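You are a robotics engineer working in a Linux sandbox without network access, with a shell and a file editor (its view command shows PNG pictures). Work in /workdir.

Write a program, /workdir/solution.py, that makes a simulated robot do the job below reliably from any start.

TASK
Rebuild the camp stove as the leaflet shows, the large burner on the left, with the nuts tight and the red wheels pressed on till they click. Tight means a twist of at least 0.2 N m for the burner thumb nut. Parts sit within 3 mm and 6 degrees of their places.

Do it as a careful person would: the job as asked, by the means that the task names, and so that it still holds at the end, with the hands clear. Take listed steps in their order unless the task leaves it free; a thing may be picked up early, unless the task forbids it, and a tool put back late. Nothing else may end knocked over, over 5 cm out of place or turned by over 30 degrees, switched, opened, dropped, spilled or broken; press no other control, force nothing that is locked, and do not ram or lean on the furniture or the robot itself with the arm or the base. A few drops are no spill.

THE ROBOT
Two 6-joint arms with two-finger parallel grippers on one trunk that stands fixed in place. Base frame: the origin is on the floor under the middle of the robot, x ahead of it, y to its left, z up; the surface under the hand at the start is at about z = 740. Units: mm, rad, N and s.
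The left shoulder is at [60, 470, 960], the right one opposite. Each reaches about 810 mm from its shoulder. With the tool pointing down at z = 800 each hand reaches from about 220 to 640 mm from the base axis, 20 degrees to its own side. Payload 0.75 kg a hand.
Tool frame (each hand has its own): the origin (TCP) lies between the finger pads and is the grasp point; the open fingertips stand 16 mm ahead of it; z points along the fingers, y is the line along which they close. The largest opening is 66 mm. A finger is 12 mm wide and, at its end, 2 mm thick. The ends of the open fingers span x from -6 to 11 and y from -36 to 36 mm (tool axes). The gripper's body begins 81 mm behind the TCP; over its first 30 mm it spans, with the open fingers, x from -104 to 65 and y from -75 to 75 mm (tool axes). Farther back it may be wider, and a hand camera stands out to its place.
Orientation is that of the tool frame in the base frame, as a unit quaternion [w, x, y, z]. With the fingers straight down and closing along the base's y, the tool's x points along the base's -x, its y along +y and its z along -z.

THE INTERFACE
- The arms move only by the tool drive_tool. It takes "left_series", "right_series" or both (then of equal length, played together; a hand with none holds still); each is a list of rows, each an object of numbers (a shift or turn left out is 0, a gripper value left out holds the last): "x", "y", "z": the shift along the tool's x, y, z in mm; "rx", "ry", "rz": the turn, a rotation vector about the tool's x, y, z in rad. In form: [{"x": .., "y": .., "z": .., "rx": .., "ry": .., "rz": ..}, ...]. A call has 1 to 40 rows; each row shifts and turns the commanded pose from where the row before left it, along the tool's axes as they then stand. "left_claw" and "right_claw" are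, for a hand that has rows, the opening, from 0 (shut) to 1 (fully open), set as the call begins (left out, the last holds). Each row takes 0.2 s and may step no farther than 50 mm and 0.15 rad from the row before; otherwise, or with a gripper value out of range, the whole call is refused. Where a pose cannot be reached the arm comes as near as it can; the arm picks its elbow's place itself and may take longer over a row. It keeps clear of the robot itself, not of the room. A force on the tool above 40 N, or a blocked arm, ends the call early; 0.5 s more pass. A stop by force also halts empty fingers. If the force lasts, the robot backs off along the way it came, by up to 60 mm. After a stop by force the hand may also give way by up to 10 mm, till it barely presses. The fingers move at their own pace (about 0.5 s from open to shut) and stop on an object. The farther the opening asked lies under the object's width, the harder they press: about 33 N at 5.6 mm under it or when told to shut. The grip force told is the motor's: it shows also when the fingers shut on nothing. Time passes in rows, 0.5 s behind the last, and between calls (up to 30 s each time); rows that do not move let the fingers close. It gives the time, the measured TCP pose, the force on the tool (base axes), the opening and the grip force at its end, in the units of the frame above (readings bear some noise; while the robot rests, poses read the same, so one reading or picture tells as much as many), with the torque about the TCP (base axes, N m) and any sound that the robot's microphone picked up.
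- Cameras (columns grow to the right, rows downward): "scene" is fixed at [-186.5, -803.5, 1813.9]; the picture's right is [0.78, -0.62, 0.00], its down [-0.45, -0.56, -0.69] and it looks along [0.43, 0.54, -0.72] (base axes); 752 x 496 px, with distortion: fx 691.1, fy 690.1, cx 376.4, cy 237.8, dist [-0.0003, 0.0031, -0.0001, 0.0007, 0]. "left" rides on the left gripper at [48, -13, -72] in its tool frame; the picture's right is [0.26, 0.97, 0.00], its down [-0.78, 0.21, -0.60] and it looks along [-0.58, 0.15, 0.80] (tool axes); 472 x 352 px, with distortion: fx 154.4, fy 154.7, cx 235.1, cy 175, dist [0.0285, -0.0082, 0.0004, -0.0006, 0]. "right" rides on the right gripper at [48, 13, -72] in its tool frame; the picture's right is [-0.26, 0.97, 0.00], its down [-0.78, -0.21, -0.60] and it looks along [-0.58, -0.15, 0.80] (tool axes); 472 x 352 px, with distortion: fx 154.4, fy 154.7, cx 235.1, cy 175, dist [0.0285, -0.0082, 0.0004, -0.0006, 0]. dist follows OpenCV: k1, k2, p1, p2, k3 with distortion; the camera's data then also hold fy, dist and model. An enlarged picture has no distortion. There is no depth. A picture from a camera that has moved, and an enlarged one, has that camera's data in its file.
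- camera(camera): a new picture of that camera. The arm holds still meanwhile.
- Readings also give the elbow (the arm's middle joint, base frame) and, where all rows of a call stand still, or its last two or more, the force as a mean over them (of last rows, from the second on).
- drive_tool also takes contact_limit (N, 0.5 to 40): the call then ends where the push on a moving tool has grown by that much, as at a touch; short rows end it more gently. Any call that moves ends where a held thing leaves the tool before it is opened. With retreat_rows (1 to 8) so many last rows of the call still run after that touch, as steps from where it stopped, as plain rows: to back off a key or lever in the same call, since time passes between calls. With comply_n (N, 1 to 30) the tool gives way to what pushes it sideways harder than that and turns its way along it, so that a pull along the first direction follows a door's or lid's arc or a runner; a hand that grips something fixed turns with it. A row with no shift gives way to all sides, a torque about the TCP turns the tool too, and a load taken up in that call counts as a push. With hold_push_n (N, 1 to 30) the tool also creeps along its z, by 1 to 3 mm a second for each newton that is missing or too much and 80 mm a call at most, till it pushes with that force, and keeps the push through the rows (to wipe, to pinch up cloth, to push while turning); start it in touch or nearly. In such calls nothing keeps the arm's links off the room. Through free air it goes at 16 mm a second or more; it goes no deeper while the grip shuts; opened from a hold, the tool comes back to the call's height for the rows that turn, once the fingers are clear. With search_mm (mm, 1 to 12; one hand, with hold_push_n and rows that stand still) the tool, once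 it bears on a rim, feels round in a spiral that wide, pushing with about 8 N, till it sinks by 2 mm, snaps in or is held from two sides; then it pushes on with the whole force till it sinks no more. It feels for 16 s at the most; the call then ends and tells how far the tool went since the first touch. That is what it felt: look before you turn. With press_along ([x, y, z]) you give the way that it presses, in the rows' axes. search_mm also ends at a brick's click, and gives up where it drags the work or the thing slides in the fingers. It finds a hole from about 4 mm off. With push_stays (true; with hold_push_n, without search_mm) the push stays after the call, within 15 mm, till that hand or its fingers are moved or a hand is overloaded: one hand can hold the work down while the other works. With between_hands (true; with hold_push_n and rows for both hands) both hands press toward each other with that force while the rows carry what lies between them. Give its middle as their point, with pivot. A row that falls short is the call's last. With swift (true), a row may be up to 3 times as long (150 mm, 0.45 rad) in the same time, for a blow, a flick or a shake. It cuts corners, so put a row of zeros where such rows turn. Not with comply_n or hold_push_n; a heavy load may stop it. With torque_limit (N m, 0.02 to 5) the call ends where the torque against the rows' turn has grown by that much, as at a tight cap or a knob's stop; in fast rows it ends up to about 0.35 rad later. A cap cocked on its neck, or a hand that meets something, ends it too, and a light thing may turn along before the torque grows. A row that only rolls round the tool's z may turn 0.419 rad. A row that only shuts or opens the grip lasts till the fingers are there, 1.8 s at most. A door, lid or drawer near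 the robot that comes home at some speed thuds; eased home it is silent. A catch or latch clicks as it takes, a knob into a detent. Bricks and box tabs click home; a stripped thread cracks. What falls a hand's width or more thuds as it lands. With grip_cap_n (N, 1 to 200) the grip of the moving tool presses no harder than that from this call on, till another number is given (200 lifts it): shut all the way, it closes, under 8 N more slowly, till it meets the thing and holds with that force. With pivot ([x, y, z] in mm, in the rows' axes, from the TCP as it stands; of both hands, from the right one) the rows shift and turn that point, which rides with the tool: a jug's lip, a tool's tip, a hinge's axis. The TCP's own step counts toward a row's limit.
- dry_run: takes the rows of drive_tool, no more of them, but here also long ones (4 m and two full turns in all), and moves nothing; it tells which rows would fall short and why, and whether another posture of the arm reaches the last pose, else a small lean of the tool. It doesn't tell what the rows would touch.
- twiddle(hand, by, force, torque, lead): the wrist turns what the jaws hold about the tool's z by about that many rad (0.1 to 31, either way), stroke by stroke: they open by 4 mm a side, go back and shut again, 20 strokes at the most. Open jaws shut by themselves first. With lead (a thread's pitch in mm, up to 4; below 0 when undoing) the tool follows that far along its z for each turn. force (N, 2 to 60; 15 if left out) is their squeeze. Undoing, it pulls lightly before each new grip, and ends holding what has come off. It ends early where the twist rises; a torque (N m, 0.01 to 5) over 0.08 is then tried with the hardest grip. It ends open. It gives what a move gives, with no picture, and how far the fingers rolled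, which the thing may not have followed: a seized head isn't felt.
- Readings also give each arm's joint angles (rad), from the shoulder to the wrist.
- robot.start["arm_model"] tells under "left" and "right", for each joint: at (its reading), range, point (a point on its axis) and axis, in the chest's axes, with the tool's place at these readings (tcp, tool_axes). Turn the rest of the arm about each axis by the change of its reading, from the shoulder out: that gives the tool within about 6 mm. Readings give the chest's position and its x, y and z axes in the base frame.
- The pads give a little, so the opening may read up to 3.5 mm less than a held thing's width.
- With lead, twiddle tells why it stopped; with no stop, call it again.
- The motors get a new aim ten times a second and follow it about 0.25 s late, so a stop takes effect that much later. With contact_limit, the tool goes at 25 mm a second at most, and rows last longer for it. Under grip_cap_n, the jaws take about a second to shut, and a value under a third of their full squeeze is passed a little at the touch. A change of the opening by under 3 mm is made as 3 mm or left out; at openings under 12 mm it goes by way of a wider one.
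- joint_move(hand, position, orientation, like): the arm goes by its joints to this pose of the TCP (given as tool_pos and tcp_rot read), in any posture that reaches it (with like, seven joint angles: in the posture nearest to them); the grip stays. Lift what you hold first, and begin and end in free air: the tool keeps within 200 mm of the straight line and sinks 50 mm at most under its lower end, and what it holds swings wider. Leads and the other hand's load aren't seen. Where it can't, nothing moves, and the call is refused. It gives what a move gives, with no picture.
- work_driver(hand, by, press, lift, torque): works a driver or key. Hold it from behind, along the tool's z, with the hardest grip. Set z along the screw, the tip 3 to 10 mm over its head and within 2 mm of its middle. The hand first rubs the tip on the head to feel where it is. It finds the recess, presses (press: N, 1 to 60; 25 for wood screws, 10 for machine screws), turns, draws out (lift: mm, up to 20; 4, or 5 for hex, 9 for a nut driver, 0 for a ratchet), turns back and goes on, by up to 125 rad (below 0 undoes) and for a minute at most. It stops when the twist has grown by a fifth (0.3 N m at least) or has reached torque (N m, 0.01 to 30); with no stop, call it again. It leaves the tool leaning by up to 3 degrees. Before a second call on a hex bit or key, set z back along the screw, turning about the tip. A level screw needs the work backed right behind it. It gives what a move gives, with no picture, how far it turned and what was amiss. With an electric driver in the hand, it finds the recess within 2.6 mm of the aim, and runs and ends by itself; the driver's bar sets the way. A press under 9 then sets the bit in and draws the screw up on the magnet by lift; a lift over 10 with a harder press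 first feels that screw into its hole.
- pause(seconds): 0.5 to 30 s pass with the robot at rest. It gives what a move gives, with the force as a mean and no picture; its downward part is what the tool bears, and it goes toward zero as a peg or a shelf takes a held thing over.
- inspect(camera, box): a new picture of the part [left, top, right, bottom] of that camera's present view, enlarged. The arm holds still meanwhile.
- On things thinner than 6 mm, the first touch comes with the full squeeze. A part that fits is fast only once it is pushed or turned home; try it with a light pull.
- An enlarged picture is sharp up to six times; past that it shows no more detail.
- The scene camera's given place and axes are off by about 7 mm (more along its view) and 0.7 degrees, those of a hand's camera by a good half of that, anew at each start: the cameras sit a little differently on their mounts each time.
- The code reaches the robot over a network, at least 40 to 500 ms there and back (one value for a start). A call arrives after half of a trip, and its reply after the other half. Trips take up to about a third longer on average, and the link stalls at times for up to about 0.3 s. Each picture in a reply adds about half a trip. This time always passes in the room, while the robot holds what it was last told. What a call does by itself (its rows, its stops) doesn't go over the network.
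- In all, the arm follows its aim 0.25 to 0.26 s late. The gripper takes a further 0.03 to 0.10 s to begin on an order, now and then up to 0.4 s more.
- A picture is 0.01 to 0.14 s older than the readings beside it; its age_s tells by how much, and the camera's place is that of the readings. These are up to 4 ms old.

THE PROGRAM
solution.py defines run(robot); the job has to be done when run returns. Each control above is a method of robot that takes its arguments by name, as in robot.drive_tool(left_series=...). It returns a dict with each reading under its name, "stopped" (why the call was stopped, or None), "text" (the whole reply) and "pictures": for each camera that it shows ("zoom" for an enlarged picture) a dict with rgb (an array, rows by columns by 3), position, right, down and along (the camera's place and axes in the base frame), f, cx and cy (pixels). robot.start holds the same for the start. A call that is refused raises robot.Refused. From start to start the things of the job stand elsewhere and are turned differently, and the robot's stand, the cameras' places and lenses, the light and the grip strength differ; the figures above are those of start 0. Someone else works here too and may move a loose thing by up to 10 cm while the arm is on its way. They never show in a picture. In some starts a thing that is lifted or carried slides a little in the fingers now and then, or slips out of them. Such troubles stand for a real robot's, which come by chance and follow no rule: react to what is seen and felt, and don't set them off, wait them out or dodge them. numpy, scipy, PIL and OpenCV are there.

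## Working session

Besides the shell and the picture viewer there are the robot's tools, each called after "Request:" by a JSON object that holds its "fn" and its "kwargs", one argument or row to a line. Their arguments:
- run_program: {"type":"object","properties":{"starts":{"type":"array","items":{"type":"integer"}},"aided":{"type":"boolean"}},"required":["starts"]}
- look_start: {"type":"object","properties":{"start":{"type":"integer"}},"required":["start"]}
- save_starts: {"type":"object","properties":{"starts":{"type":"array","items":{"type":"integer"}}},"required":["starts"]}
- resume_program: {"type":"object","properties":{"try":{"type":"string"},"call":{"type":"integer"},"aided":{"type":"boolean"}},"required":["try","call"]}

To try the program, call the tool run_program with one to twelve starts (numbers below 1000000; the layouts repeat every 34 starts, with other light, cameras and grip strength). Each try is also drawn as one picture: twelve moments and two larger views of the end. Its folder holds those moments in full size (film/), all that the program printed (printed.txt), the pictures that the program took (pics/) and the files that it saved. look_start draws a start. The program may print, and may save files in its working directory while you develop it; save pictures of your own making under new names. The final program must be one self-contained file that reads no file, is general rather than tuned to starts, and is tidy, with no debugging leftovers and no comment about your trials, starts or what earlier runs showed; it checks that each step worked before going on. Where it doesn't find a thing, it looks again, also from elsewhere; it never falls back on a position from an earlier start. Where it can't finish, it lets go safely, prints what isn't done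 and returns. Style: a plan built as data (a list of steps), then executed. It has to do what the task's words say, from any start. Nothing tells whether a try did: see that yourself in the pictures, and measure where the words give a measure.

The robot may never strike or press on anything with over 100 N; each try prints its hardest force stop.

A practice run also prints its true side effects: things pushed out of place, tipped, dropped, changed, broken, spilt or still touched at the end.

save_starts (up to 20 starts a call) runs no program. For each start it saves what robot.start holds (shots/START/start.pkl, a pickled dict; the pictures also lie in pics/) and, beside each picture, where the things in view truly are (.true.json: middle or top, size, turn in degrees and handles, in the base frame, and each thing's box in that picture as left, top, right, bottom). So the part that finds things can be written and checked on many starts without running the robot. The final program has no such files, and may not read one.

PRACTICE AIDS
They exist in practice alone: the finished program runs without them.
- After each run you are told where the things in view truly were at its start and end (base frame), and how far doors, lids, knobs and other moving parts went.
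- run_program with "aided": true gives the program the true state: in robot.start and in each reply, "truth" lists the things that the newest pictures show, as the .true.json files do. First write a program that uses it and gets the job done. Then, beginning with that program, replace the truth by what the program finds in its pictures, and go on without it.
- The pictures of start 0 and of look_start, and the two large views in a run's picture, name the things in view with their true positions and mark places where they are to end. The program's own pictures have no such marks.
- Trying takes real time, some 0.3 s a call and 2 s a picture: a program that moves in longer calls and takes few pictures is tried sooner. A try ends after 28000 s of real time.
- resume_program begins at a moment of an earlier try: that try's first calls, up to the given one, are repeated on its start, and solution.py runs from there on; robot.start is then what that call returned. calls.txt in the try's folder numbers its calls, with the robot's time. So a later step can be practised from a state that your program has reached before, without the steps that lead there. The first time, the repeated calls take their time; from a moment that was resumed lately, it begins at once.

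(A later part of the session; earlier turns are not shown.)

```bash
cd /workdir; cat src/d_chain.py src/e_arm.py
```

```text
# ---------------------------------------------------------------- the arm's links

def about_y(a):
    c, s = np.cos(a), np.sin(a)
    return np.array([[c, 0, s], [0, 1, 0], [-s, 0, c]])


def about_z(a):
    c, s = np.cos(a), np.sin(a)
    return np.array([[c, -s, 0], [s, c, 0], [0, 0, 1]])


def aim(heading, lean):
    """Tool orientation: closing axis level, fingers leaning from straight down toward the heading."""
    return about_z(heading) @ about_y(np.pi - lean)


class Chain:
    """Waist, shoulder, elbow, forearm roll, wrist pitch and wrist roll, with the errors of their readings."""

    UPPER, FORE, HAND, BEND = 305.94, 300.0, 200.0, 0.1974
    LOW = np.array([-2.2, -1.2, 0.40, -1.9, 0.30, -2.9])
    HIGH = np.array([2.2, 1.21, 2.85, 1.9, 2.12, 2.9])

    def __init__(self, shoulder, errors=np.zeros(18)):
        self.shoulder, self.errors = np.array(shoulder, float), errors
        self.base = nudged(frame(None, shoulder), errors[6:12])
        self.tip = nudged(np.eye(4), errors[12:])

    def tool(self, joints):
        q = joints + self.errors[:6]
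        upper, fore = q[1] + self.BEND, q[1] + q[2]
        wrist = self.UPPER * about_y(upper)[:, 2] + self.FORE * about_y(fore)[:, 2]
        rotation = about_z(q[0]) @ about_y(fore) @ about_z(q[3]) @ about_y(q[4]) @ about_z(q[5])
        return self.base @ frame(rotation, about_z(q[0]) @ wrist + self.HAND * rotation[:, 2]) @ self.tip

    def joints(self, pose):
        """Readings at which the tool has this pose; out of reach, the elbow comes out straighter than it can be."""
        pose = inverse(self.base) @ pose @ inverse(self.tip)
        x, y, z = pose[:3, 3] - self.HAND * pose[:3, 2]
        span = max(np.sqrt(x * x + y * y + z * z), 10.0)
        cosine = (span ** 2 - self.UPPER ** 2 - self.FORE ** 2) / (2 * self.UPPER * self.FORE)
        elbow = np.arccos(min(cosine, 1.0)) - max(cosine - 1, 0)
        upper = np.arctan2(np.hypot(x, y), z) - np.arctan2(self.FORE * np.sin(elbow),
                                                           self.UPPER + self.FORE * np.cos(elbow))
        waist = np.arctan2(y, x)
        rest = (about_z(waist) @ about_y(upper + elbow)).T @ pose[:3, :3]
        return np.array([waist, upper - self.BEND, elbow + self.BEND, np.arctan2(rest[1, 2], rest[0, 2]),
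                         np.arccos(np.clip(rest[2, 2], -1, 1)), np.arctan2(rest[2, 1], -rest[2, 0])]) - self.errors[:6]

    def room(self, pose):
        """How far (rad) the nearest joint is from the end of its working range; below zero, out of reach."""
        q = self.joints(pose)
        return min((q - self.LOW).min(), (self.HIGH - q).min())

    def jacobian(self, joints):
        """Shift (mm) and turn of the tool, in base axes, for each joint."""
        here = self.tool(joints)
        moved = [self.tool(joints + step) for step in 1e-5 * np.eye(6)]
        return np.array([np.r_[m[:3, 3] - here[:3, 3], turn_vector(m[:3, :3] @ here[:3, :3].T)] for m in moved]).T / 1e-5


# ---------------------------------------------------------------- moving and looking

class Trouble(Exception):
    """A step did not work out."""


def straight(start, end, pace, swing=0.12):
    """Poses along the straight way from start to end, at most pace (mm) and swing (rad) apart."""
    shift, spin = end[:3, 3] - start[:3, 3], turn_vector(end[:3, :3] @ start[:3, :3].T)
    count = int(np.ceil(max(length(shift) / pace, length(spin) / swing, 1)))
    return [frame(turn(spin * k / count) @ start[:3, :3], start[:3, 3] + shift * k / count)
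            for k in range(1, count + 1)]


class Arm:
    """One arm with its hand and camera. Poses are true poses, as far as the calibration goes."""

    CAMERAS = {"left": frame(turn([-0.5439, -0.41837, 1.26417]), [48.3, -12.9, -72.1]),
               "right": frame(turn([-0.44808, -0.58243, 1.75928]), [48.3, 12.9, -72.1])}
    ERROR_SPREAD = np.array([.03, .03, .03, .06, .06, .06, 20, 20, 6, .012, .012, .02, .7, .7, .7, .004, .004, .004])
    STIFFNESS = np.array([43, 265, 227, 10, 37, 10.4])
    LEAST_MOVE = 1e-3 * np.array([1, 2, 2.5, 2.5, 2.5, 2.5])
    RESOLUTION = np.repeat([0.1, np.radians(0.01)], 3)
    ROLL_FRICTION = 0.035
    FULL_OPENING = 66.0

    def __init__(self, robot, side, reading):
        self.robot, self.side = robot, side
        self.shoulder = np.add(robot.start["chest position"], robot.start["arm_model"][side]["point"][1])
        self.told = self.chain = Chain(self.shoulder)
        self.mount = self.CAMERAS[side]
        self.lens = View(robot.start["pictures"][side])
        self.sightings, self.paints, self.sounds = [], [], []
        self.load = self.grasp = None
        self.take(reading)
        self.learnt = np.zeros((2, 6))
        self.command = self.q + self.play(self.q).mean(0)
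        self.travel = np.zeros(6)

    def take(self, reply):
        w, x, y, z = reply[f"{self.side}_tcp_rot"]
        self.q = self.told.joints(frame(Rotation.from_quat([x, y, z, w]).as_matrix(), reply[f"{self.side}_tool_pos"]))
        self.opening, self.angles = reply[f"{self.side}_width"], reply[f"{self.side}_joint angles"]
        self.twist = -self.told.tool(self.q)[:3, 2] @ reply[f"{self.side}_torque"] - self.ROLL_FRICTION
        self.force = np.array(reply[f"{self.side}_wrist_force"])  #dev
        if reply.get("heard"):
            self.sounds.append(str(reply["heard"]))
            say('  HEARD', reply["heard"])  #dev

    @property
    def pose(self):
        return self.chain.tool(self.q)

    def heading_to(self, point):
        return float(np.arctan2(*(point - self.shoulder)[1::-1]))

    def drawn_in(self, pose, room=0.0):
        """The pose, moved toward the shoulder as far as is needed to bring it within reach."""
        way = unit((self.shoulder - pose[:3, 3]) * [1, 1, 0])
        for distance in range(0, 400, 10):
            if self.chain.room(shifted(pose, distance * way)) > room:
                return shifted(pose, distance * way)
        return None

    def play(self, q):
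        """How far each joint's command has to lead its reading, when the joint turns up and when it turns down."""
        lever = (np.sin(q[1] + Chain.BEND) + np.sin(q[1] + q[2])) / 2
        return self.learnt + 1e-3 * np.array([[1.5, 8 - 20 * lever, 0, 2, 2, 3], [-1.5, -55 * lever, -9, -2, -5, -3]])

    def rows_to(self, command):
        """Rows that lead to this command along a straight line in the joints, in the steps that the drive resolves."""
        for count in range(1, 200):
            poses = [self.told.tool(q) for q in np.linspace(self.command, command, count + 1)]
            steps = [step_between(a, b) for a, b in zip(poses, poses[1:])]
            if all(length(step[:3]) < 48 and length(step[3:]) < 0.145 for step in steps):
                break
        rows, reached = [], poses[0]
        for pose in poses[1:]:
            step = np.rint(step_between(reached, pose) / self.RESOLUTION) * self.RESOLUTION
            rows.append(dict(zip(("x", "y", "z", "rx", "ry", "rz"), step.tolist())))
            reached = nudged(reached, step)
        self.command = self.told.joints(reached)
        return rows

    def send(self, commands, opening=None, rest=2):
        """Drive through these joint commands, then rest for some rows."""
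        rows = [row for command in commands for row in self.rows_to(command)] + [{"x": 0.0}] * rest
        claw = {} if opening is None else {f"{self.side}_claw": float(np.clip(opening / self.FULL_OPENING, 0, 1))}
        for first in range(0, len(rows), 40):
            try:
                reply = self.robot.drive_tool(**{f"{self.side}_series": rows[first:first + 40]}, **claw)
                self.take(reply)
            except self.robot.Refused as refusal:
                reply = {"stopped": refusal}
            if reply["stopped"]:
                self.command = self.q.copy()
                raise Trouble(f"the {self.side} arm stopped: {reply['stopped']}")
        _KEEP.setdefault('moves', []).append((self.side, _N[0], self.command.copy(), self.q.copy(), self.travel.copy(), self.learnt.copy(), self.load and self.load.kind.name, rest))  #dev

    def commands(self, poses):
        """Joint commands that take the tool through these poses, with the joints' play taken up first."""
        out, before, lead = [], self.q, self.command - self.q
        for pose in poses:
            q = self.chain.joints(pose)
            change, play = q - before, self.play(q)
            if q[2] < 0.3 or q[1] > 1.225 or np.abs(change).max() > 1.5:
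                raise Trouble(f"out of the {self.side} arm's reach")
            moving = np.abs(change) > self.LEAST_MOVE / len(poses)
            lead = np.where(moving, np.where(change > 0, play[0], play[1]), lead)
            self.travel = np.where(moving, np.where(self.travel * change > 0, self.travel, 0) + change, self.travel)
            if not out:
                out.append(before + lead)
            out.append(q + lead)
            before = q
        return [np.minimum(command, [3, 1.22, 3.1, 3, 2.19, 3.04]) for command in out]

    def follow(self, poses, free=True, rest=2, opening=None):
        """Move through the poses; in free air, learn from where the joints come to rest."""
        self.travel = np.zeros(6)
        self.send(self.commands(poses), opening, rest)
        _KEEP.setdefault('free', {})[_N[0]] = free  #dev
        if free and rest:
            miss = self.command - self.q - self.play(self.q)
            went = np.array([self.travel > 0.004, self.travel < -0.004])
            self.learnt += np.clip((miss * went).sum(0), -0.012, 0.012) * np.where(went, 0.3, 0.15)

    def jump(self, pose):
        """Go to a pose in open air by the joints; afterwards the command is exactly known."""
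        command = self.chain.joints(pose)
        told = self.told.tool(command)
        x, y, z, w = Rotation.from_matrix(told[:3, :3]).as_quat().tolist()
        try:
            reply = self.robot.joint_move(hand=self.side, position=told[:3, 3].tolist(), orientation=[w, x, y, z],
                                          like=list(self.angles))
        except self.robot.Refused:
            say('  JUMP REFUSED')  #dev
            return self.go(pose)
        self.take(reply)
        self.command = self.q.copy() if reply["stopped"] else command

    def go(self, *poses, pace=40.0, **options):
        """Move straight to each pose in turn."""
        way = [self.pose]
        for pose in poses:
            way += straight(way[-1], pose, pace)
        self.follow(way[1:], **options)

    def rise(self, height, **options):
        goal = self.drawn_in(shifted(self.pose, height * UP), -0.05)
        self.go(self.pose if goal is None else goal, pace=20, **options)

    def miss(self, goal, point):
        """How far a point on the tool is from where it would be with the tool at the goal."""
        return place(self.pose, point) - place(goal, point)

    def settle(self, goal, point, high, low, sideways=0.8):
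        """Come down toward the goal from high to low (mm) in stages, until a point on the tool is right above it."""
        for height in np.linspace(high, low, 4):
            self.go(shifted(goal, height * UP), pace=10)
            _KEEP.setdefault('settle', []).append((_N[0], self.miss(shifted(goal, height * UP), point)))  #dev
            if length(self.miss(goal, point)[:2]) < sideways:
                break

    def sink(self, goal, point, most):
        """Come down the last bit to the goal; if friction holds the tool up by less than most (mm), aim lower."""
        aimed = goal
        for _ in range(3):
            self.go(aimed, pace=5, free=False)
            high = self.miss(goal, point)[2]
            say('  down', self.miss(goal, point), self.force)  #dev
            if not 1.3 < high < most:
                break
            aimed = shifted(aimed, -0.8 * high * UP)

    def bear_down(self, force):
        """Push straight down on what the tool touches by so many more newtons."""
        self.send([self.command - 1e-3 * force * self.chain.jacobian(self.q)[2] / self.STIFFNESS])

    def grip(self, opening):
        self.send([], opening, rest=3)

    def look(self, points=None, box=None):
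        """A picture from the hand's camera; an enlarged one of the box or round the points, if given."""
        box = box if points is None else self.box_round(points)
        if box is None:
            picture = self.robot.camera(camera=self.side)["pictures"][self.side]
        else:
            picture = self.robot.inspect(camera=self.side, box=box)["pictures"]["zoom"]
        view = View(picture)
        view.q, view.opening = self.told.joints(view.told @ inverse(self.CAMERAS[self.side])), self.opening
        view.call = _N[0]  #dev
        return self.mask(view)

    def mask(self, view):
        """Set the view's pose by the present calibration and blank out the fingers."""
        view.tool = self.chain.tool(view.q)
        view.pose, view.paint = view.tool @ self.mount, np.median(self.paints or [(200, 200, 200)], 0)
        view.free[:] = 1
        for hull in finger_hulls(view.opening):
            view.cover(place(view.tool, hull), 1.5 * view.f[0] / 154)
        return view

    def box_round(self, points):
        lens = self.lens
        lens.pose = self.pose @ self.mount
        uv = np.clip(lens.project(points), 0, [lens.width - 1, lens.height - 1])
        size = max(np.ptp(uv[:, 0]), np.ptp(uv[:, 1]) * lens.width / lens.height, 78) / lens.width
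        if size > 0.7:
            return None
        half = size * np.array([lens.width, lens.height]) / 2
        middle = np.clip((uv.min(0) + uv.max(0)) / 2, half, [lens.width - 1, lens.height - 1] - half)
        return np.rint(np.r_[middle - half, middle + half]).astype(int).tolist()

    def find_fingers(self, views):
        """Find how the camera sits on the hand from views of the fingers at different openings."""
        sights = []
        for view in views:
            bare = copy.copy(view)
            bare.pose, bare.free = self.CAMERAS[self.side], np.ones_like(view.free)
            sights.append((bare, finger_shape(view.opening)))
        found = best_fit([fit(sights, frame(None, [x, y, 0]), [4, 4, 4, .005, .005, .005], 3, np.eye(4))
                          for x in (-6, 0, 6) for y in (-4, 0, 4)])
        say('fingers', self.side, found.score, found.pose[:3, 3])  #dev
        if found.score > 0.5:
            self.mount = inverse(found.pose) @ self.CAMERAS[self.side]
        return found.score > 0.5

    def add_sighting(self, view, found, stove):
        """Note where the camera truly was, going by a fit of the stove."""
        local = inverse(view.pose) @ found.pose
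        rotation, lever = local[:3, :3], np.cross(np.eye(3), local[:3, 3])
        carry = np.block([[rotation, lever @ rotation], [np.zeros((3, 3)), rotation]])
        cov = 6 * carry @ found.cov @ carry.T + np.diag([.5, .5, .5, .002, .002, .002]) ** 2
        self.sightings.append((view.q, stove @ inverse(local), np.linalg.cholesky(np.linalg.inv(cov)).T))

    def calibrate(self):
        """Fit the errors of the readings to the sightings. Gives each sighting's misfit."""
        def misfits(errors):
            chain = Chain(self.shoulder, errors * self.ERROR_SPREAD)
            return np.array([weight @ step_between(seen, chain.tool(q) @ self.mount)
                             for q, seen, weight in self.sightings])

        def softened(errors):
            miss = misfits(errors)
            return np.r_[(miss / (1 + (miss ** 2).sum(1, keepdims=True) / 25) ** 0.25).ravel(), errors]

        errors = least_squares(softened, self.chain.errors / self.ERROR_SPREAD, method="lm", xtol=1e-4).x
        self.chain = Chain(self.shoulder, errors * self.ERROR_SPREAD)
        return np.linalg.norm(misfits(errors), axis=1)
```

```bash
cd /workdir; cat src/f_find.py src/g_bench.py
```

```text
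# ---------------------------------------------------------------- finding parts

class Part:
    """A part that has been seen somewhere."""

    def __init__(self, kind, pose, score=1.0):
        self.kind, self.pose, self.score = kind, pose, score

    @property
    def middle(self):
        return place(self.pose, [0, 0, self.kind.height / 2])

    def overlaps(self, other):
        return length((self.middle - other.middle)[:2]) < 0.8 * (self.kind.radius + other.kind.radius)


class Grid:
    """A grid on a level plane, onto which pictures are laid."""

    def __init__(self, low, high, height, pitch):
        self.low, self.pitch = np.array(low, float), pitch
        x, y = np.mgrid[low[0]:high[0]:pitch, low[1]:high[1]:pitch]
        self.points = np.stack([x, y, height + 0 * x], -1)

    def lay(self, view, image):
        """The picture as seen from above, and where it is valid."""
        uv = view.project(self.points).astype(np.float32)
        down = unit(view.pose[:3, 3] - self.points)[..., 2]
        soft = 0.4 * self.pitch * view.scale(self.points[view.shows(uv)].mean(0)) if view.shows(uv).any() else 1
        flat = cv2.remap(cv2.GaussianBlur(image, (0, 0), soft), uv[..., 0], uv[..., 1], cv2.INTER_LINEAR)
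        return flat, view.shows(uv) & (down > 0.45)

    def cells(self, points):
        index = np.rint((np.asarray(points)[..., :2] - self.low) / self.pitch).astype(int)
        return tuple(np.moveaxis(np.clip(index, 0, np.subtract(self.points.shape[:2], 1)), -1, 0))


def ring_kernel(radius, width):
    """Weights that answer to edges running round a circle, as in edge_field."""
    half = int(radius + 2.5 * width) + 1
    rows, columns = np.mgrid[-half:half + 1, -half:half + 1]
    ring = np.exp(-0.5 * ((np.hypot(rows, columns) - radius) / width) ** 2)
    return (ring / ring.sum() * np.exp(2j * np.arctan2(rows, columns))).astype(np.complex64)


def round_spots(view, kinds, grid, count):
    """For each kind, the places where the view shows circles of its size and a face of its colour."""
    tones, valid = grid.lay(view, view.tones)
    if valid.sum() < 300:
        return []
    rows, columns = (slice(index.min(), index.max() + 1) for index in np.nonzero(valid))
    tones, valid, points = tones[rows, columns], valid[rows, columns], grid.points[rows, columns]
    field = edge_field(tones, 0.7 * view.grain) * cv2.erode(valid.astype(np.uint8), np.ones((3, 3)))
    spots = []
    for kind in kinds:
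        answer = 0
        for radius, weight in kind.circles:
            kernel = ring_kernel(radius / grid.pitch, (0.5 + 0.03 * radius) / grid.pitch + 0.3)
            answer = answer + weight * sum(cv2.filter2D(part(field).astype(np.float32), -1, part(kernel),
                                                        borderType=cv2.BORDER_CONSTANT) for part in (np.real, np.imag))
        colour = (looks(kind.colour, np.maximum(tones ** 2 - 4, 0), view.paint) * valid).astype(np.float32)
        answer = answer * (0.15 + cv2.filter2D(colour, -1, np.abs(ring_kernel(kind.face[0] / grid.pitch, 1.0))))
        peaks = (answer == cv2.dilate(answer, np.ones((9, 9)))) & (answer > 0.04)
        order = np.argsort(-answer[peaks])[:count]
        for score, point in zip(answer[peaks][order], points[peaks][order]):
            ray = (point - view.pose[:3, 3]) / (point[2] - view.pose[2, 3])
            top = point + ray * (kind.face[1] - 8)
            spots.append(Part(kind, upright(top - kind.face[1] * UP), score))
    return spots


def share_shown(view, part):
    return view.shows(view.project(place(part.pose, part.kind.hull()))).mean()


def rated(views, kind, found):
    """The part that a fit stands for. Its score tells how well outline and colour agree with the pictures."""
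    faces = [(view, view.colours(place(found.pose, circle(*kind.face)))) for view in views]
    colour = [looks(kind.colour, face, view.paint).mean() for view, face in faces if len(face)]
    return Part(kind, found.pose, found.score * min(1.0, 0.2 + 1.2 * np.mean(colour)) if colour else 0.0)


def examine(views, guess, spread, enough=0.55):
    """Fit a part near a guess, lying flat or tipped."""
    kind = guess.kind
    merit = lambda view: (share_shown(view, guess) ** 3 * view.scale(guess.middle)
                          * unit(view.pose[:3, 3] - guess.middle)[2])
    views = [view for view in sorted(views, key=merit, reverse=True)[:3] if share_shown(view, guess) > 0.5]
    if not views:
        return Part(kind, guess.pose, 0.0)
    sights = [(view, kind.shape) for view in views]
    blur = min(1 + 0.06 * kind.radius, 3.0)
    spreads = [spread, spread, 5, .2, .2, .2]
    middle = frame(None, [0, 0, kind.height / 2])
    yaws = np.arange(8) * np.pi / 16 if kind.extras else [0.0]
    found = best_fit([fit(sights, guess.pose @ upright((0, 0, 0), yaw), spreads, blur) for yaw in yaws])
    if found.score < enough:
        start = frame(about_z(yaw_of(found.pose)), guess.pose[:3, 3]) @ middle
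        tipped = [start @ frame(turn(axis)) @ inverse(middle) for axis in circle(min(0.5, 7 / kind.radius), 0, 5)]
        found = best_fit([found] + [fit(sights, pose, spreads, blur) for pose in tipped])
    return rated(views, kind, found)


def find_parts(views, wanted, grid, others=()):
    """Find up to the wanted number of parts of each kind, away from the other parts."""
    spots = sorted((spot for view in views for spot in round_spots(view, list(wanted), grid, 4)),
                   key=lambda spot: -spot.score)
    tried, found = [], []
    for spot in spots:
        same = [other for other in tried if other.kind is spot.kind]
        sure = [part for part in found if part.score > 0.5]
        if (len(same) < wanted[spot.kind] + 4 and all(length(spot.middle - other.middle) > 9 for other in same)
                and sum(part.kind is spot.kind for part in sure) < wanted[spot.kind]
                and not any(spot.overlaps(part) for part in others)
                and not any(spot.overlaps(part) and part.kind is spot.kind for part in sure)):
            tried.append(spot)
            found.append(examine(views, spot, 5))
    chosen = []
    for part in sorted(found, key=lambda part: -part.score * part.kind.radius ** 0.15):
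        if (part.score > 0.25 and sum(other.kind is part.kind for other in chosen) < wanted[part.kind]
                and not any(part.overlaps(other) for other in [*chosen, *others])):
            chosen.append(part)
    return chosen


# ---------------------------------------------------------------- the workbench and how to grasp things on it

@functools.lru_cache(None)
def hand_points(side, opening):
    """Points on the skin of the fingers, the hand and its camera, in the tool's frame."""
    sections = np.array([(15.3, -0.5, 9.3, 0, 2), (-20, -13, 20, 3, 18), (-44, -23, 27, 5, 31), (-80, -27, 26, 7, 42)])
    points = []
    for z in (15.3, 10, 3, -5, -14, -24, -34, -44, -56, -68, -80):
        x0, x1, y0, y1 = (np.interp(-z, -sections[:, 0], sections[:, k]) for k in range(1, 5))
        points += [(x, sign * (opening / 2 + y), z) for sign in (-1, 1)
                   for x in np.linspace(x0, x1, 3 if z > 0 else 5) for y in np.linspace(y0, y1, 2 if z > -10 else 3)]
    boxes = [((-34, 34), (-75, 75), (-81, -111)), ((-104, -34), (-30, 30), (-81, -130)),
             ((-40, 40), (-40, 40), (-150, -230))]
    for xs, ys, zs in boxes:
        points += [(x, y, z) for x in np.linspace(*xs, 5) for y in np.linspace(*ys, 9 if ys[1] > 50 else 4) for z in zs]
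    camera = [(x, y, z) for x in (-8, 0, 8) for y in (-8, 8) for z in (0, -16)]
    return np.vstack([points, place(Arm.CAMERAS[side], camera)])


class Grasp:
    """A way to hold a part: the heading of the hand and its lean, in the part's own axes."""

    def __init__(self, kind, heading, lean):
        self.heading, self.lean, self.cost = heading, lean, 0.0
        self.rotation = aim(heading, lean)
        self.opening = min(kind.grip + 14, Arm.FULL_OPENING)
        along = 4.4 + 2.2 * min(lean / 0.5, 1)
        self.pinch = np.array([along, 0, 15.3])
        self.point = about_z(heading) @ [-30.0 if kind.extras else 0.0, 0, kind.grip_height]
        self.point[2] += (9.3 - along) * np.sin(lean)

    def tool(self, pose):
        """The tool's pose when it holds a part that has this pose."""
        return pose @ frame(self.rotation, self.point - self.rotation @ self.pinch)


class Poke(Grasp):
    """A way to set the shut fingertips on the middle of a part, with the hand rolled clear of what is near."""

    def __init__(self, kind, heading, lean, roll):
        super().__init__(kind, heading, lean)
        self.rotation = self.rotation @ about_z(roll)
        self.opening, self.pinch = 0.0, np.array([4.4 + 4.9 * min(lean / 0.15, 1), 0, 15.3])
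        self.point = kind.height * UP


def unspun(pose):
    """The pose of a round part, with no turn about its own axis."""
    return frame(shortest_turn(UP, pose[:3, 2]), pose[:3, 3])


class Bench:
    """What is known of the table: stove, leaflet, loose parts, fitted parts and where the boards lie."""

    LEANS = (0.0, 0.15, 0.3, 0.42, 0.5, 0.56, 0.62, 0.7, 0.8, 0.9)
    MARGINS = (1.0, 4.0, 8.0, 14.0)

    def __init__(self):
        self.stove = self.leaflet = None
        self.loose, self.fitted, self.table_points = [], [], []
        self.grid = Grid((100, -760), (1000, 760), TABLE + 4, 2.0)
        self.wood, self.seen = (np.zeros(self.grid.points.shape[:2], np.float32) for _ in range(2))

    def missing(self):
        """How many parts of each kind are neither fitted nor known to lie somewhere."""
        counts = {kind: kind.count - sum(part.kind is kind for part in self.loose + self.fitted)
                  for kind in KINDS.values()}
        return {kind: count for kind, count in counts.items() if count > 0}

    def stove_shape(self, placed=()):
        return Shape(STOVE_BODIES, [body for part in [*self.fitted, *placed] for body in part.kind.bodies(part.pose)])

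    def mounted(self, skip=None):
        return [Part(part.kind, self.stove @ part.pose) for part in self.fitted if part is not skip]

    def fitted_at(self, seat):
        return next((part for part in self.fitted if part.pose is seat), None)

    def screen(self, view, parts=()):
        """A copy of the view in which the stove, the leaflet and the given parts are blanked out."""
        view = view.without(self.mounted() + list(parts))
        view.cover(place(self.stove, STOVE_HULL))
        if self.leaflet is not None:
            view.cover(place(self.leaflet, LEAFLET_CORNERS))
        return view

    def note_ground(self, view):
        """Note where the view shows a wooden board and where the bare table."""
        view = self.screen(view, self.loose)
        colours, valid = self.grid.lay(view, view.rgb.astype(np.float32))
        weight = valid * (300 / np.linalg.norm(self.grid.points - view.pose[:3, 3], axis=2)) ** 4
        self.wood += weight * looks("wood", colours, view.paint)
        self.seen += weight

    def ground(self):
        wood = cv2.blur(self.wood, (3, 3)) > 0.5 * cv2.blur(self.seen, (3, 3))
        return np.where(wood, BOARD, TABLE).astype(np.float32)

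    def painted(self, solids):
        """A map of how high these convex solids stand."""
        tops = np.zeros_like(self.wood)
        for solid in sorted(solids, key=lambda solid: solid[:, 2].max()):
            corners = np.rint(16 * (solid[:, 1::-1] - self.grid.low[::-1]) / self.grid.pitch).astype(np.int32)
            cv2.fillConvexPoly(tops, cv2.convexHull(corners), float(solid[:, 2].max()), shift=4)
        return tops

    def heights(self, skip=None):
        """A map of how high things stand, apart from the ground and from the part to skip."""
        solids = []
        if self.stove is not None:
            solids += [place(self.stove, STOVE_RIM), place(self.stove, GAS_INLET)]
            solids += [place(self.stove, circle(radius, top) + [x, y, 0]) for x in BURNER_X.values()
                       for radius, top, y in ((49, 5.4, 0), (9, POST_TOP, 0), (3, STUD_TOP, 0), (9, 4, SPINDLE_Y),
                                              (3, SPINDLE_TOP, SPINDLE_Y))]
        if self.leaflet is not None:
            solids += [place(self.leaflet, [(x, y, 1.732 * (front + 3)) for x in (front, 300) for y in (-212, 212)])
                       for front in range(0, 150, 3)]
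        for part in self.mounted(skip) + [part for part in self.loose if part is not skip]:
            solids += [place(part.pose, solid) for solid in part.kind.solids]
        return self.painted(solids)

    def widened(self, tops, margin):
        size = 2 * int(margin / self.grid.pitch) + 1
        return cv2.dilate(tops, cv2.getStructuringElement(cv2.MORPH_ELLIPSE, (size, size)))

    def route(self, arm, goal):
        """Poses that take the hand, and what it holds, over everything on the table to the goal."""
        points = hand_points(arm.side, Arm.FULL_OPENING)
        if arm.load:
            points = np.vstack([points, place(arm.load.pose, arm.load.kind.hull()), arm.load.middle])
        tops = np.maximum(self.widened(self.heights(), 20), BOARD + 66) + 12
        start, end = arm.q, arm.chain.joints(goal)
        count = int(np.ceil(max(length((end - start) * [14, 12, 9, 7, 7, 7]), 1)))
        way = [arm.chain.tool(q) for q in np.linspace(start, end, count + 1)]
        for _ in range(2):
            skins = [place(pose, points) for pose in way]
            lifts = np.array([max((tops[self.grid.cells(skin)] - skin[:, 2]).max(), 0) for skin in skins])
            apart = np.abs(np.arange(count + 1)[:, None] - np.arange(count + 1))
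            lifts = np.maximum((lifts - 25 * np.maximum(apart - 1, 0)).max(1), 0)
            way = [arm.drawn_in(shifted(pose, lift * UP), -0.03) for pose, lift in zip(way, lifts)]
            if any(pose is None for pose in way):
                raise Trouble(f"no way for the {arm.side} arm")
        return straight(arm.pose, way[0], 25) + way[1:] + straight(way[-1], goal, 20)

    def judge(self, skip=None):
        """A function that gives the cost of the hand standing at a pose: infinite where it would hit something."""
        tops = self.heights(skip)
        maps, ground = [self.widened(tops, margin) for margin in self.MARGINS], self.widened(self.ground(), 3)

        def cost(tool, points):
            tips = points[:, 2] > 15
            slack = np.where(points[:, 2] < -60, 1.0, 0.5)
            points = place(tool, points)
            cells = self.grid.cells(points)
            hits = [(points[:, 2] < top[cells] + slack * margin).any() for top, margin in zip(maps, self.MARGINS)]
            sunk = max((ground[cells] - points[:, 2])[tips].max() - 1.5, 0)
            return np.inf if hits[0] else np.dot(hits[1:], [6, 1.5, 0.4]) + 0.3 * sunk ** 2

        return cost

    @staticmethod
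    def strain(arm, tool, rise):
        """The cost of a pose for the arm's joints: infinite where it cannot stand there and rise from there."""
        q = np.array([arm.chain.joints(shifted(tool, height * UP)) for height in (-2, rise)])
        room = np.minimum(q - Chain.LOW, Chain.HIGH - q).min(0)
        if room.min() < 0:
            return np.inf
        return 4 * (np.maximum(1 - room / [.2, .15, .35, .6, .3, .5], 0) ** 2).sum() + 0.15 * q[0, 5] ** 2

    def best_grasp(self, arm, kind, pose, lean, cost, rise=65.0):
        """The best grasp with one lean on a part at this pose, if there is any."""
        best = None
        for heading in np.arange(0, 2 * np.pi, np.pi / 2 if kind.extras else np.pi / 30):
            grasp = Grasp(kind, heading, lean)
            tool = grasp.tool(pose)
            grasp.cost = self.strain(arm, tool, rise) + 20 * tool[2, 1] ** 2 + lean ** 2
            if grasp.cost < (best.cost if best else np.inf):
                grasp.cost += cost(tool, hand_points(arm.side, grasp.opening))
            if grasp.cost < (best.cost if best else np.inf):
                best = grasp
        return best

    def grasps(self, arms, kind, pose, cost):
        """The best grasp for each arm and lean that has one."""
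        found = {(arm, lean): self.best_grasp(arm, kind, pose, lean, cost) for arm in arms for lean in self.LEANS
                 if length((pose[:3, 3] - arm.shoulder)[:2]) < 680 + 215 * np.sin(lean)}
        return {key: grasp for key, grasp in found.items() if grasp}

    def resting_places(self, part):
        """Poses on level, free spots of the table or the stove where a part can be set down for a while."""
        radius, tops = part.kind.radius + 7, self.heights(part)
        surface = np.maximum(self.ground(), tops)
        level = self.widened(surface, radius) + self.widened(-surface, radius) < 1
        known = self.painted([np.array(self.table_points)]) > 0
        free = level & known & ((tops == 0) & (self.seen > 0) | (np.abs(tops - STOVE_TOP) < 1))
        return [upright([*self.grid.points[row, column, :2], surface[row, column]])
                for row, column in 5 * np.argwhere(free[::5, ::5])]

    def transfer(self, arms, parts, seat):
        """How to bring one of the parts to the seat, or a stage nearer to it: (part, arm, grasp, goal)."""
        options = []
        for part in parts:
            cost = self.judge(part)
            picks, puts = (self.grasps(arms, part.kind, pose, cost) for pose in (part.pose, seat))
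            direct = [(picks[key].cost + puts[key].cost, part, key[0], picks[key], seat) for key in picks if key in puts]
            options += direct
            if picks and puts and min([option[0] for option in options], default=np.inf) > 12:
                options += self.relays(part, picks, puts, cost)
            if not part.kind.extras and min([grasp.cost for grasp in picks.values()], default=np.inf) > 10:
                options += self.drags(arms, part, cost)
        if not options:
            raise Trouble(f"no hand can bring the {parts[0].kind.name} to its place")
        say('   transfer cost', min(option[0] for option in options))  #dev
        return min(options, key=lambda option: option[0])[1:]

    def relays(self, part, picks, puts, cost):
        """Ways to set a part down where it can be taken anew, by the same hand or the other."""
        picks, puts = (dict(sorted(found.items(), key=lambda item: item[1].cost)[:4]) for found in (picks, puts))
        shoulders = [next(iter(found))[0].shoulder for found in (picks, puts)]
        strained = lambda pose: sum((length((pose[:3, 3] - shoulder)[:2]) - 500) ** 2 for shoulder in shoulders)
        options, tried = [], []
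        for spot in sorted(self.resting_places(part), key=strained):
            if len(tried) < 25 and all(length(spot[:3, 3] - other) > 25 for other in tried):
                tried.append(spot[:3, 3])
                for yaw in np.arange(6) * np.pi / 12 if part.kind.extras else [0.0]:
                    rest, legs = upright(spot[:3, 3], yaw), []
                    for found in (picks, puts):
                        there = {key: self.best_grasp(key[0], part.kind, rest, key[1], cost) for key in found}
                        legs.append([(found[key].cost + grasp.cost, key) for key, grasp in there.items() if grasp])
                    if all(legs):
                        (first, key), (second, _) = (min(leg, key=lambda entry: entry[0]) for leg in legs)
                        options.append((first + second + 5, part, key[0], picks[key], rest))
        return options

    def toil(self, arm, grasp, pose, cost, rise=65.0):
        """The cost of one grasp on a part at this pose."""
        tool = grasp.tool(pose)
        strain = self.strain(arm, tool, rise) + grasp.lean ** 2
        return strain + cost(tool, hand_points(arm.side, grasp.opening)) if strain < np.inf else strain

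    def pokes(self, arm, kind, pose, cost):
        """The best few ways to set the fingertips on a part."""
        heading = arm.heading_to(pose[:3, 3]) - yaw_of(pose)
        pokes = [Poke(kind, heading + turned, lean, roll) for lean in np.arange(0, 0.91, 0.05)
                 for turned in np.arange(-6, 7) * 0.1 for roll in np.arange(-4, 5) * 0.22]
        for poke in pokes:
            poke.cost = self.toil(arm, poke, pose, cost)
        return sorted((poke for poke in pokes if poke.cost < np.inf), key=lambda poke: poke.cost)[:10]

    def drags(self, arms, part, cost):
        """Ways to drag a part that is hard to grasp to a spot where it is easier."""
        arm = min(arms, key=lambda arm: length(part.middle - arm.shoulder))
        start = upright(part.pose[:3, 3])
        pokes = self.pokes(arm, part.kind, shifted(start, -4 * UP), cost)
        blocked = self.widened(np.maximum(self.heights(part), self.ground()), part.kind.radius) > start[2, 3] + 4
        options, tried = [], []
        for spot in self.resting_places(part):
            way = spot[:3, 3] - start[:3, 3]
            if length(way) < 110 and abs(way[2]) < 4 and all(length(way - other) > 18 for other in tried):
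                stages = [shifted(start, share * way * [1, 1, 0]) for share in np.linspace(0, 1, 5)]
                if any(blocked[self.grid.cells(stage[:3, 3])] for stage in stages[1:]):
                    continue
                tried.append(way)
                toil = [max(self.toil(arm, poke, shifted(stage, -4 * UP), cost) for stage in stages) for poke in pokes]
                picks = self.grasps([arm], part.kind, spot, cost) if min(toil, default=np.inf) < np.inf else {}
                if picks:
                    total = 0.5 * min(toil) + 2 * min(grasp.cost for grasp in picks.values()) + length(way) / 40 + 6
                    options.append((total, part, arm, pokes[np.argmin(toil)], stages[-1]))
        return options

    def sweep(self, arms, part, step):
        """The arm and the grasps, step (rad) apart, of the best clockwise stroke round a fitted part."""
        kind, pose, cost, options = part.kind, self.stove @ part.pose, self.judge(part), []
        for arm in arms:
            for lean in self.LEANS:
                headings = arm.heading_to(pose[:3, 3]) - yaw_of(pose) - np.arange(-1.5, 1.51, step)
                grasps = [Grasp(kind, heading, lean) for heading in headings]
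                toil = np.array([self.toil(arm, grasp, pose, cost, 30) for grasp in grasps])
                for limit in (2, 5, 10, 20):
                    ends = np.flatnonzero(np.diff(np.r_[0, toil < limit, 0])).reshape(-1, 2)
                    options += [(toil[a:b].max() + 8 / ((b - a - 1) * step), arm, grasps[a:b])
                                for a, b in ends if (b - a) * step > 0.5]
        if not options:
            raise Trouble(f"no hand can turn the {kind.name}")
        return min(options, key=lambda option: option[0])[1:]
```

```bash
cd /workdir; cat src/h_scout.py src/z_run.py wrap.py
```

```text
# ---------------------------------------------------------------- getting to know the table

class Scout:
    """Moves the arms through free air, and finds the stove, the leaflet and the parts."""

    # Looks at the stove: aim along the stove, distance, turn of the hand, lean of the hand, opening.
    STOVE_LOOKS = [(0, 300, 0, .2, 66), (0, 270, .9, .1, 46), (0, 270, -.9, .1, 23), (-80, 230, 0, .6, 35),
                   (80, 230, .5, .55, 56), (0, 380, -.5, .5, 0), (0, 220, 0, 0, 0)]
    # Looks at the table: the left camera's place and the hand's lean; the right arm mirrors them.
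    SURVEYS = [[(330, 140, 1160, 0), (430, 140, 1120, .32), (430, 440, 1130, .32), (330, 440, 1160, 0)],
               [(250, 250, 1080, -.1), (400, 30, 1040, .1), (520, 150, 1060, .35), (560, 440, 1060, .35),
                (400, 580, 1060, .1), (250, 520, 1080, -.1)]]
    SURVEY_BOXES = [[45, 2, 245, 151], [227, 2, 427, 151]]
    FINGER_BOX = [140, 100, 330, 242]

    def __init__(self, robot):
        self.robot, self.bench = robot, Bench()
        self.arms = [Arm(robot, side, robot.start) for side in ("left", "right")]

    @staticmethod
    def home(arm):
        return frame(aim(0, 0), [300, np.sign(arm.shoulder[1]) * 480, 1020])

    def park(self, arm):
        if length(step_between(arm.pose, self.home(arm))[:3]) > 40:
            arm.follow(self.bench.route(arm, self.home(arm)), rest=0)

    def travel(self, arm, goal, **options):
        """Take one hand to the goal, with the other out of the way."""
        for other in self.arms:
            if other is not arm:
                self.park(other)
        arm.follow(self.bench.route(arm, goal), **options)

    def vantage(self, arm, point, distance, turned=0.0, lean=0.1):
        """A pose from which the hand's camera sees a point, clear of the fingers."""
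        poses = []
        for more in np.arange(0, 0.91 - lean, 0.1):
            rotation = aim(arm.heading_to(point) + turned, lean + more)
            pose = frame(rotation, point - rotation @ (arm.mount[:3, 3] + distance * unit([-0.25, 0, 0.97])))
            poses.append(shifted(pose, max(900 - pose[2, 3], 0) * UP))
        return next((pose for pose in poses if arm.chain.room(pose) > 0.08), arm.drawn_in(poses[0], 0.08))

    def survey_pose(self, arm, x, y, z, lean):
        side = np.sign(arm.shoulder[1])
        rotation = aim(-0.26 * side, lean)
        return arm.drawn_in(frame(rotation, [x, side * y, z] - rotation @ [48, 0, -72]), 0.03)

    def overviews(self):
        """Views of the whole table: from the fixed camera first, then from the hands."""
        yield View(self.robot.camera(camera="scene")["pictures"]["scene"]), 0.015
        for arm in self.arms:
            for look in self.SURVEYS[0][:2]:
                self.travel(arm, self.survey_pose(arm, *look), opening=0)
                yield arm.look(), 0.06

    def prepare(self):
        """Find the stove, calibrate both arms by it and find the parts."""
        self.bench = Bench()
        self.arms = [Arm(self.robot, arm.side, self.robot.pause(seconds=0.5)) for arm in self.arms]
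        for arm in self.arms:
            arm.jump(self.home(arm))
        self.find_stove()
        for arm in self.arms:
            self.calibrate(arm)
        self.survey(calibrating=True)

    def find_stove(self):
        """Find the stove and the leaflet. The stove, set level at its known height, anchors all that follows."""
        shape, best = Shape(STOVE_BODIES), Fit(None)
        places = np.mgrid[330:700:12, -290:291:12].reshape(2, -1).T
        groups = [[upright([x, y, STOVE_TOP], yaw) for x, y in places] for yaw in np.arange(48) * np.pi / 24]
        for view, sway in self.overviews():
            found = best_fit([fit([(view, shape)], guess, [10, 10, 10, sway, sway, .1], 7)
                              for guess in likeliest(view, shape, groups, 8, 8)])
            say('stove', found.score, found.count, found.pose[:3, 3], yaw_of(found.pose))  #dev
            if found.score > best.score:
                best, best_view = found, view
            if best.score > 0.45:
                break
        if best.score < 0.34:
            raise Trouble("the stove is not to be seen")
        eye, middle = best_view.pose[:3, 3], best.pose[:3, 3]
        self.bench.stove = upright(eye + (middle - eye) * (STOVE_TOP - eye[2]) / (middle[2] - eye[2]), yaw_of(best.pose))
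        best_view.pose = self.bench.stove @ inverse(best.pose) @ best_view.pose
        self.find_leaflet(best_view)

    def find_leaflet(self, view):
        places = np.mgrid[550:900:12, -350:351:12].reshape(2, -1).T
        groups = [[upright([x, y, TABLE], yaw) for x, y in places] for yaw in np.arange(-8, 9) * 0.05]
        found = best_fit([fit([(view, LEAFLET_SHAPE)], guess, [15, 15, 5, .02, .02, .1], 8)
                          for guess in likeliest(view, LEAFLET_SHAPE, groups, 8, 4)])
        say('leaflet', found.score, found.count, found.pose[:3, 3], yaw_of(found.pose))  #dev
        if found.score > 0.6 and found.count > 50:
            self.bench.leaflet = upright([*found.pose[:2, 3], TABLE], yaw_of(found.pose))

    def sight_stove(self, arm, view, sway):
        """Improve an arm's calibration by a view of the stove, which may be off by sway (rad)."""
        stove, shape = self.bench.stove, self.bench.stove_shape()
        if len(trace(view, outline_in(view, shape, stove), stove)[0]) < 250:
            return
        steps = np.arange(-sway, sway + 0.01, 0.025)
        guesses = [view.pose @ frame(turn([a, b, c])) @ inverse(view.pose) @ stove
                   for a in steps for b in steps for c in steps[::2]]
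        found = best_fit([fit([(view, shape)], guess, [15, 15, 15, .08, .08, .08], 7)
                          for guess in likeliest(view, shape, [guesses], 7, 5 if sway > 0.05 else 2)])
        if found.score > 0.45:
            arm.add_sighting(view, found, stove)
            misfits = arm.calibrate()
            say('  sighting', arm.side, found.score, found.count, step_between(stove, found.pose)[:3], misfits)  #dev
            arm.paints += list(view.colours(place(found.pose, STOVE_PAINT)))
        else: say('  no sighting', found.score, found.count)  #dev

    def calibrate(self, arm):
        """Learn where the fingers and the camera truly are from views of the fingers and of the stove."""
        for attempt in range(3):
            stove_views, finger_views = [], []
            for along, distance, turned, lean, opening in self.STOVE_LOOKS:
                pose = self.vantage(arm, place(self.bench.stove, [along, 0, 0]), distance, turned + 0.2 * attempt, lean)
                if pose is None:
                    continue
                self.travel(arm, pose, opening=opening)
                stove_views.append(arm.look(place(self.bench.stove, 1.15 * STOVE_RIM)))
                if opening:
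                    finger_views.append(arm.look(box=self.FINGER_BOX))
            fingers_found = arm.find_fingers(finger_views)
            for view in stove_views:
                self.sight_stove(arm, arm.mask(view), [0.15, 0.1, 0.1, 0.05][min(len(arm.sightings), 3)])
            if fingers_found and len(arm.sightings) >= 4:
                return
        raise Trouble(f"the {arm.side} camera could not be calibrated")

    def nearest_arm(self, point):
        return min(self.arms, key=lambda arm: length(point - arm.shoulder))

    def views_of(self, point, radius):
        """Views of the surroundings of a point, each from another side."""
        arm = self.nearest_arm(point)
        for distance, turned, lean in ((1.8, 0, 0.15), (2.0, 0.8, 0.35), (2.0, -0.8, 0.35)):
            pose = self.vantage(arm, point, max(distance * radius, 190), turned, lean)
            if pose is not None:
                self.travel(arm, pose, opening=0)
                yield arm.look(point + circle(radius, 0))

    def local_stove(self, view, *placed):
        """Where the stove lies as seen from close by, with further parts placed on it."""
        bench = self.bench
        sight = [(view, bench.stove_shape(placed))]
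        near, wide = (fit(sight, bench.stove, [2.5, 2.5, 1.5, .006, .006, .008], blur) for blur in (1.2, 3))
        found = wide if wide.score > 1.05 * near.score else near
        say('  local stove', found.score, found.count, step_between(bench.stove, found.pose) * [1, 1, 1, 57, 57, 57])  #dev
        if found.score < 0.45:
            raise Trouble("the stove is not where it was")
        if length(step_between(bench.stove, found.pose)[:2]) > 2:
            bench.stove = upright([*found.pose[:2, 3], STOVE_TOP], yaw_of(found.pose))
        return found.pose

    def refind_stove(self):
        """Make sure of the stove's place, in case it has been pushed."""
        stove, shape = self.bench.stove, self.bench.stove_shape()
        shifts = np.mgrid[-120:121:10, -120:121:10].reshape(2, -1).T
        groups = [[stove @ upright([x, y, 0], yaw) for x, y in shifts] for yaw in np.arange(-8, 9) * 0.08]
        for view in self.views_of(stove[:3, 3], 210):
            found = best_fit([fit([(view, shape)], guess, [10, 10, 2, .006, .006, .1], 7)
                              for guess in [stove, *likeliest(view, shape, groups, 7, 4)]])
            say('  refound stove', found.score, found.count, step_between(stove, found.pose) * [1, 1, 1, 57, 57, 57])  #dev
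            if found.score > 0.5:
                self.bench.stove = upright([*found.pose[:2, 3], STOVE_TOP], yaw_of(found.pose))
                return
        raise Trouble("the stove is not to be seen")

    def spot_parts(self, views, low, high):
        """Add the missing parts that the views show on the table between two corners, or on the stove."""
        bench, known = self.bench, len(self.bench.loose)
        bench.loose += find_parts([bench.screen(view) for view in views], bench.missing(),
                                  Grid(low, high, TABLE + 12, 1.5), bench.loose)
        if bench.missing():
            rim = place(bench.stove, STOVE_RIM)
            burners = [Part(KINDS["thumb nut"], bench.stove @ upright([x, 0, 0])) for x in BURNER_X.values()]
            found = find_parts([view.without(bench.mounted()) for view in views], bench.missing(),
                               Grid(rim.min(0), rim.max(0), STOVE_TOP + 10, 1.5), bench.loose + burners)
            bench.loose += [part for part in found if part.score > 0.45]
        for part in bench.loose[known:]: say('  part', part.kind.name, part.middle, np.degrees(angle_between(UP, part.pose[:3, 2])), part.score)  #dev

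    def survey(self, calibrating=False):
        """Look the whole table over for the loose parts; look again from elsewhere if some are missing."""
        bench, views = self.bench, []
        for looks in self.SURVEYS:
            for arm in sorted(self.arms, key=lambda arm: abs(arm.pose[1, 3])):
                taken = []
                for look in looks:
                    self.travel(arm, self.survey_pose(arm, *look), opening=0)
                    taken += [arm.look(box=box) for box in self.SURVEY_BOXES]
                for view in taken if calibrating else ():
                    self.sight_stove(arm, arm.mask(view), 0.025)
                    if bench.leaflet is None:
                        self.find_leaflet(view)
                views += [arm.mask(view) for view in taken]
            bench.loose = []
            self.spot_parts(views, (180, -700), (860, 700))
            if not bench.missing() and all(part.score > 0.33 for part in bench.loose):
                break
        if calibrating:
            bench.table_points = [part.middle for part in bench.loose] + list(place(bench.stove, STOVE_RIM))
            if bench.leaflet is not None:
                bench.table_points += list(place(bench.leaflet, LEAFLET_CORNERS[:2]))
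            for view in views:
                bench.note_ground(view)

    def search(self, point):
        """Look for the missing parts: round a point first, then everywhere."""
        bench, views, known = self.bench, [], list(self.bench.loose)
        for view in self.views_of(point, 150):
            views.append(view)
            bench.loose = list(known)
            self.spot_parts(views, point - 200, point + 200)
            if not bench.missing() and all(part.score > 0.45 for part in bench.loose[len(known):]):
                return
        self.survey()


# ---------------------------------------------------------------- the plan

Step = collections.namedtuple("Step", "text action arguments")

# The layers of a burner as the leaflet orders them, with the height of each one's seat.
LAYERS = [("dish", 5.4), ("ribbed ring", 17.4), ("plain ring", 25.4), ("ribbed ring", 33.4), ("plate", 41.4)]
NUT_SEAT, WHEEL_SEAT, SUPPORT_ENTRY = 49.4, 4.0, 62.0


def make_plan():
    burners = BURNER_X.items()
    plan = [Step("find the stove and its parts", "prepare", ())]
    plan += [Step(f"fit the {size} {layer} as layer {number}", "stack",
                  (KINDS[f"{size} {layer}"], upright([x, 0, height]), STUD_TOP - height))
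             for number, (layer, height) in enumerate(LAYERS, 1) for size, x in burners]
    plan += [Step(f"screw the thumb nut tight on the {size} burner", "tighten",
                  (KINDS["thumb nut"], upright([x, 0, NUT_SEAT]), STUD_TOP - NUT_SEAT)) for size, x in burners]
    plan += [Step(f"set a pan support round the {size} burner", "stack",
                  (KINDS["pan support"], upright([x, 0, 0], np.pi / 4), SUPPORT_ENTRY)) for size, x in burners]
    plan += [Step(f"press a red wheel on for the {size} burner", "press_on",
                  (KINDS["red wheel"], upright([x, SPINDLE_Y, WHEEL_SEAT]), SPINDLE_TOP - WHEEL_SEAT))
             for size, x in burners]
    return plan


def run(robot):
    job, plan = Job(robot), make_plan()
    plan = plan[resumed(job):]  #dev
    while plan and job.attempt(plan[0]):
        plan.pop(0)
        checkpoint(job, len(make_plan()) - len(plan))  #dev
    job.withdraw()
    for step in plan:
        print("not done:", step.text)
    if not plan:
        print("The stove is rebuilt.")


# ---- development wrapper
import pickle as _pickle, time as _time, traceback as _traceback
class _Log:
    def __init__(s, robot):
        s._r = robot; s.Refused = robot.Refused; s.start = robot.start; s.calls = []
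        if _RESUME:
            s.start = _pickle.loads(_RESUME[0])
            for p in s.start['pictures'].values(): p['rgb'] = np.zeros((352, 472, 3), np.uint8)
        s.calls.append(('start', {}, s._bare(s.start), 0))
    def _bare(s, r):
        return {k: ({c: {a: b for a, b in p.items() if a != 'rgb'} for c, p in v.items()} if k == 'pictures' else v) for k, v in r.items()}
    def __getattr__(s, name):
        def call(**k):
            try:
                r = getattr(s._r, name)(**k)
            except s.Refused as e:
                s.calls.append((name, k, ('refused', str(e)), _time.process_time())); raise
            s.calls.append((name, k, s._bare(r), _time.process_time())); _N[0] = len(s.calls) - 1; _N[1] = r.get('clock', _N[1])
            return r
        return call
_N = [0, 0]
_KEEP = {}
def say(*a):
    with np.printoptions(suppress=True, precision=2, linewidth=200):
        with open('say.txt', 'a') as f: print(f'[{_N[0]} {_N[1]:.0f}s]', *[f'{x:.2f}' if isinstance(x, float) else x for x in a], file=f)
_run = run
def run(robot):
    log = _Log(robot)
    try:
        _run(log)
    except Exception:
        print(_traceback.format_exc())
    finally:
        if type(robot).__name__ != 'Replay':
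            _pickle.dump((log.calls, _KEEP), open('log.pkl', 'wb'))
def _state(job):
    P = lambda ps: [(p.kind.name, p.pose, p.score) for p in ps]
    b = job.bench
    return dict(arms=[dict({k: getattr(a, k) for k in ('mount', 'sightings', 'paints', 'learnt', 'command', 'q')}, errors=a.chain.errors) for a in job.arms],
                stove=b.stove, leaflet=b.leaflet, loose=P(b.loose), fitted=P(b.fitted), tp=b.table_points, wood=np.packbits(b.ground() > 744), seen=np.packbits(b.seen > 0))
def checkpoint(job, index=0):
    _KEEP.setdefault('states', {})[_N[0]] = _pickle.dumps(dict(_state(job), index=index)); say('checkpoint', index)
def restore(job, s):
    s = _pickle.loads(s); b = job.bench; P = lambda ps: [Part(KINDS[n], p, c) for n, p, c in ps]
    for a, d in zip(job.arms, s['arms']):
        a.chain = Chain(a.shoulder, d.pop('errors')); a.__dict__.update(d)
    b.stove, b.leaflet, b.loose, b.fitted, b.table_points = s['stove'], s['leaflet'], P(s['loose']), P(s['fitted']), s['tp']
    U = lambda x: np.unpackbits(x)[:b.wood.size].reshape(b.wood.shape).astype(np.float32)
    b.wood, b.seen = U(s['wood']), U(s['seen'])
_RESUME = None
def resumed(job):
    if _RESUME: restore(job, _RESUME[1])
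    return _pickle.loads(_RESUME[1]).get('index', 1) if _RESUME else 0
```

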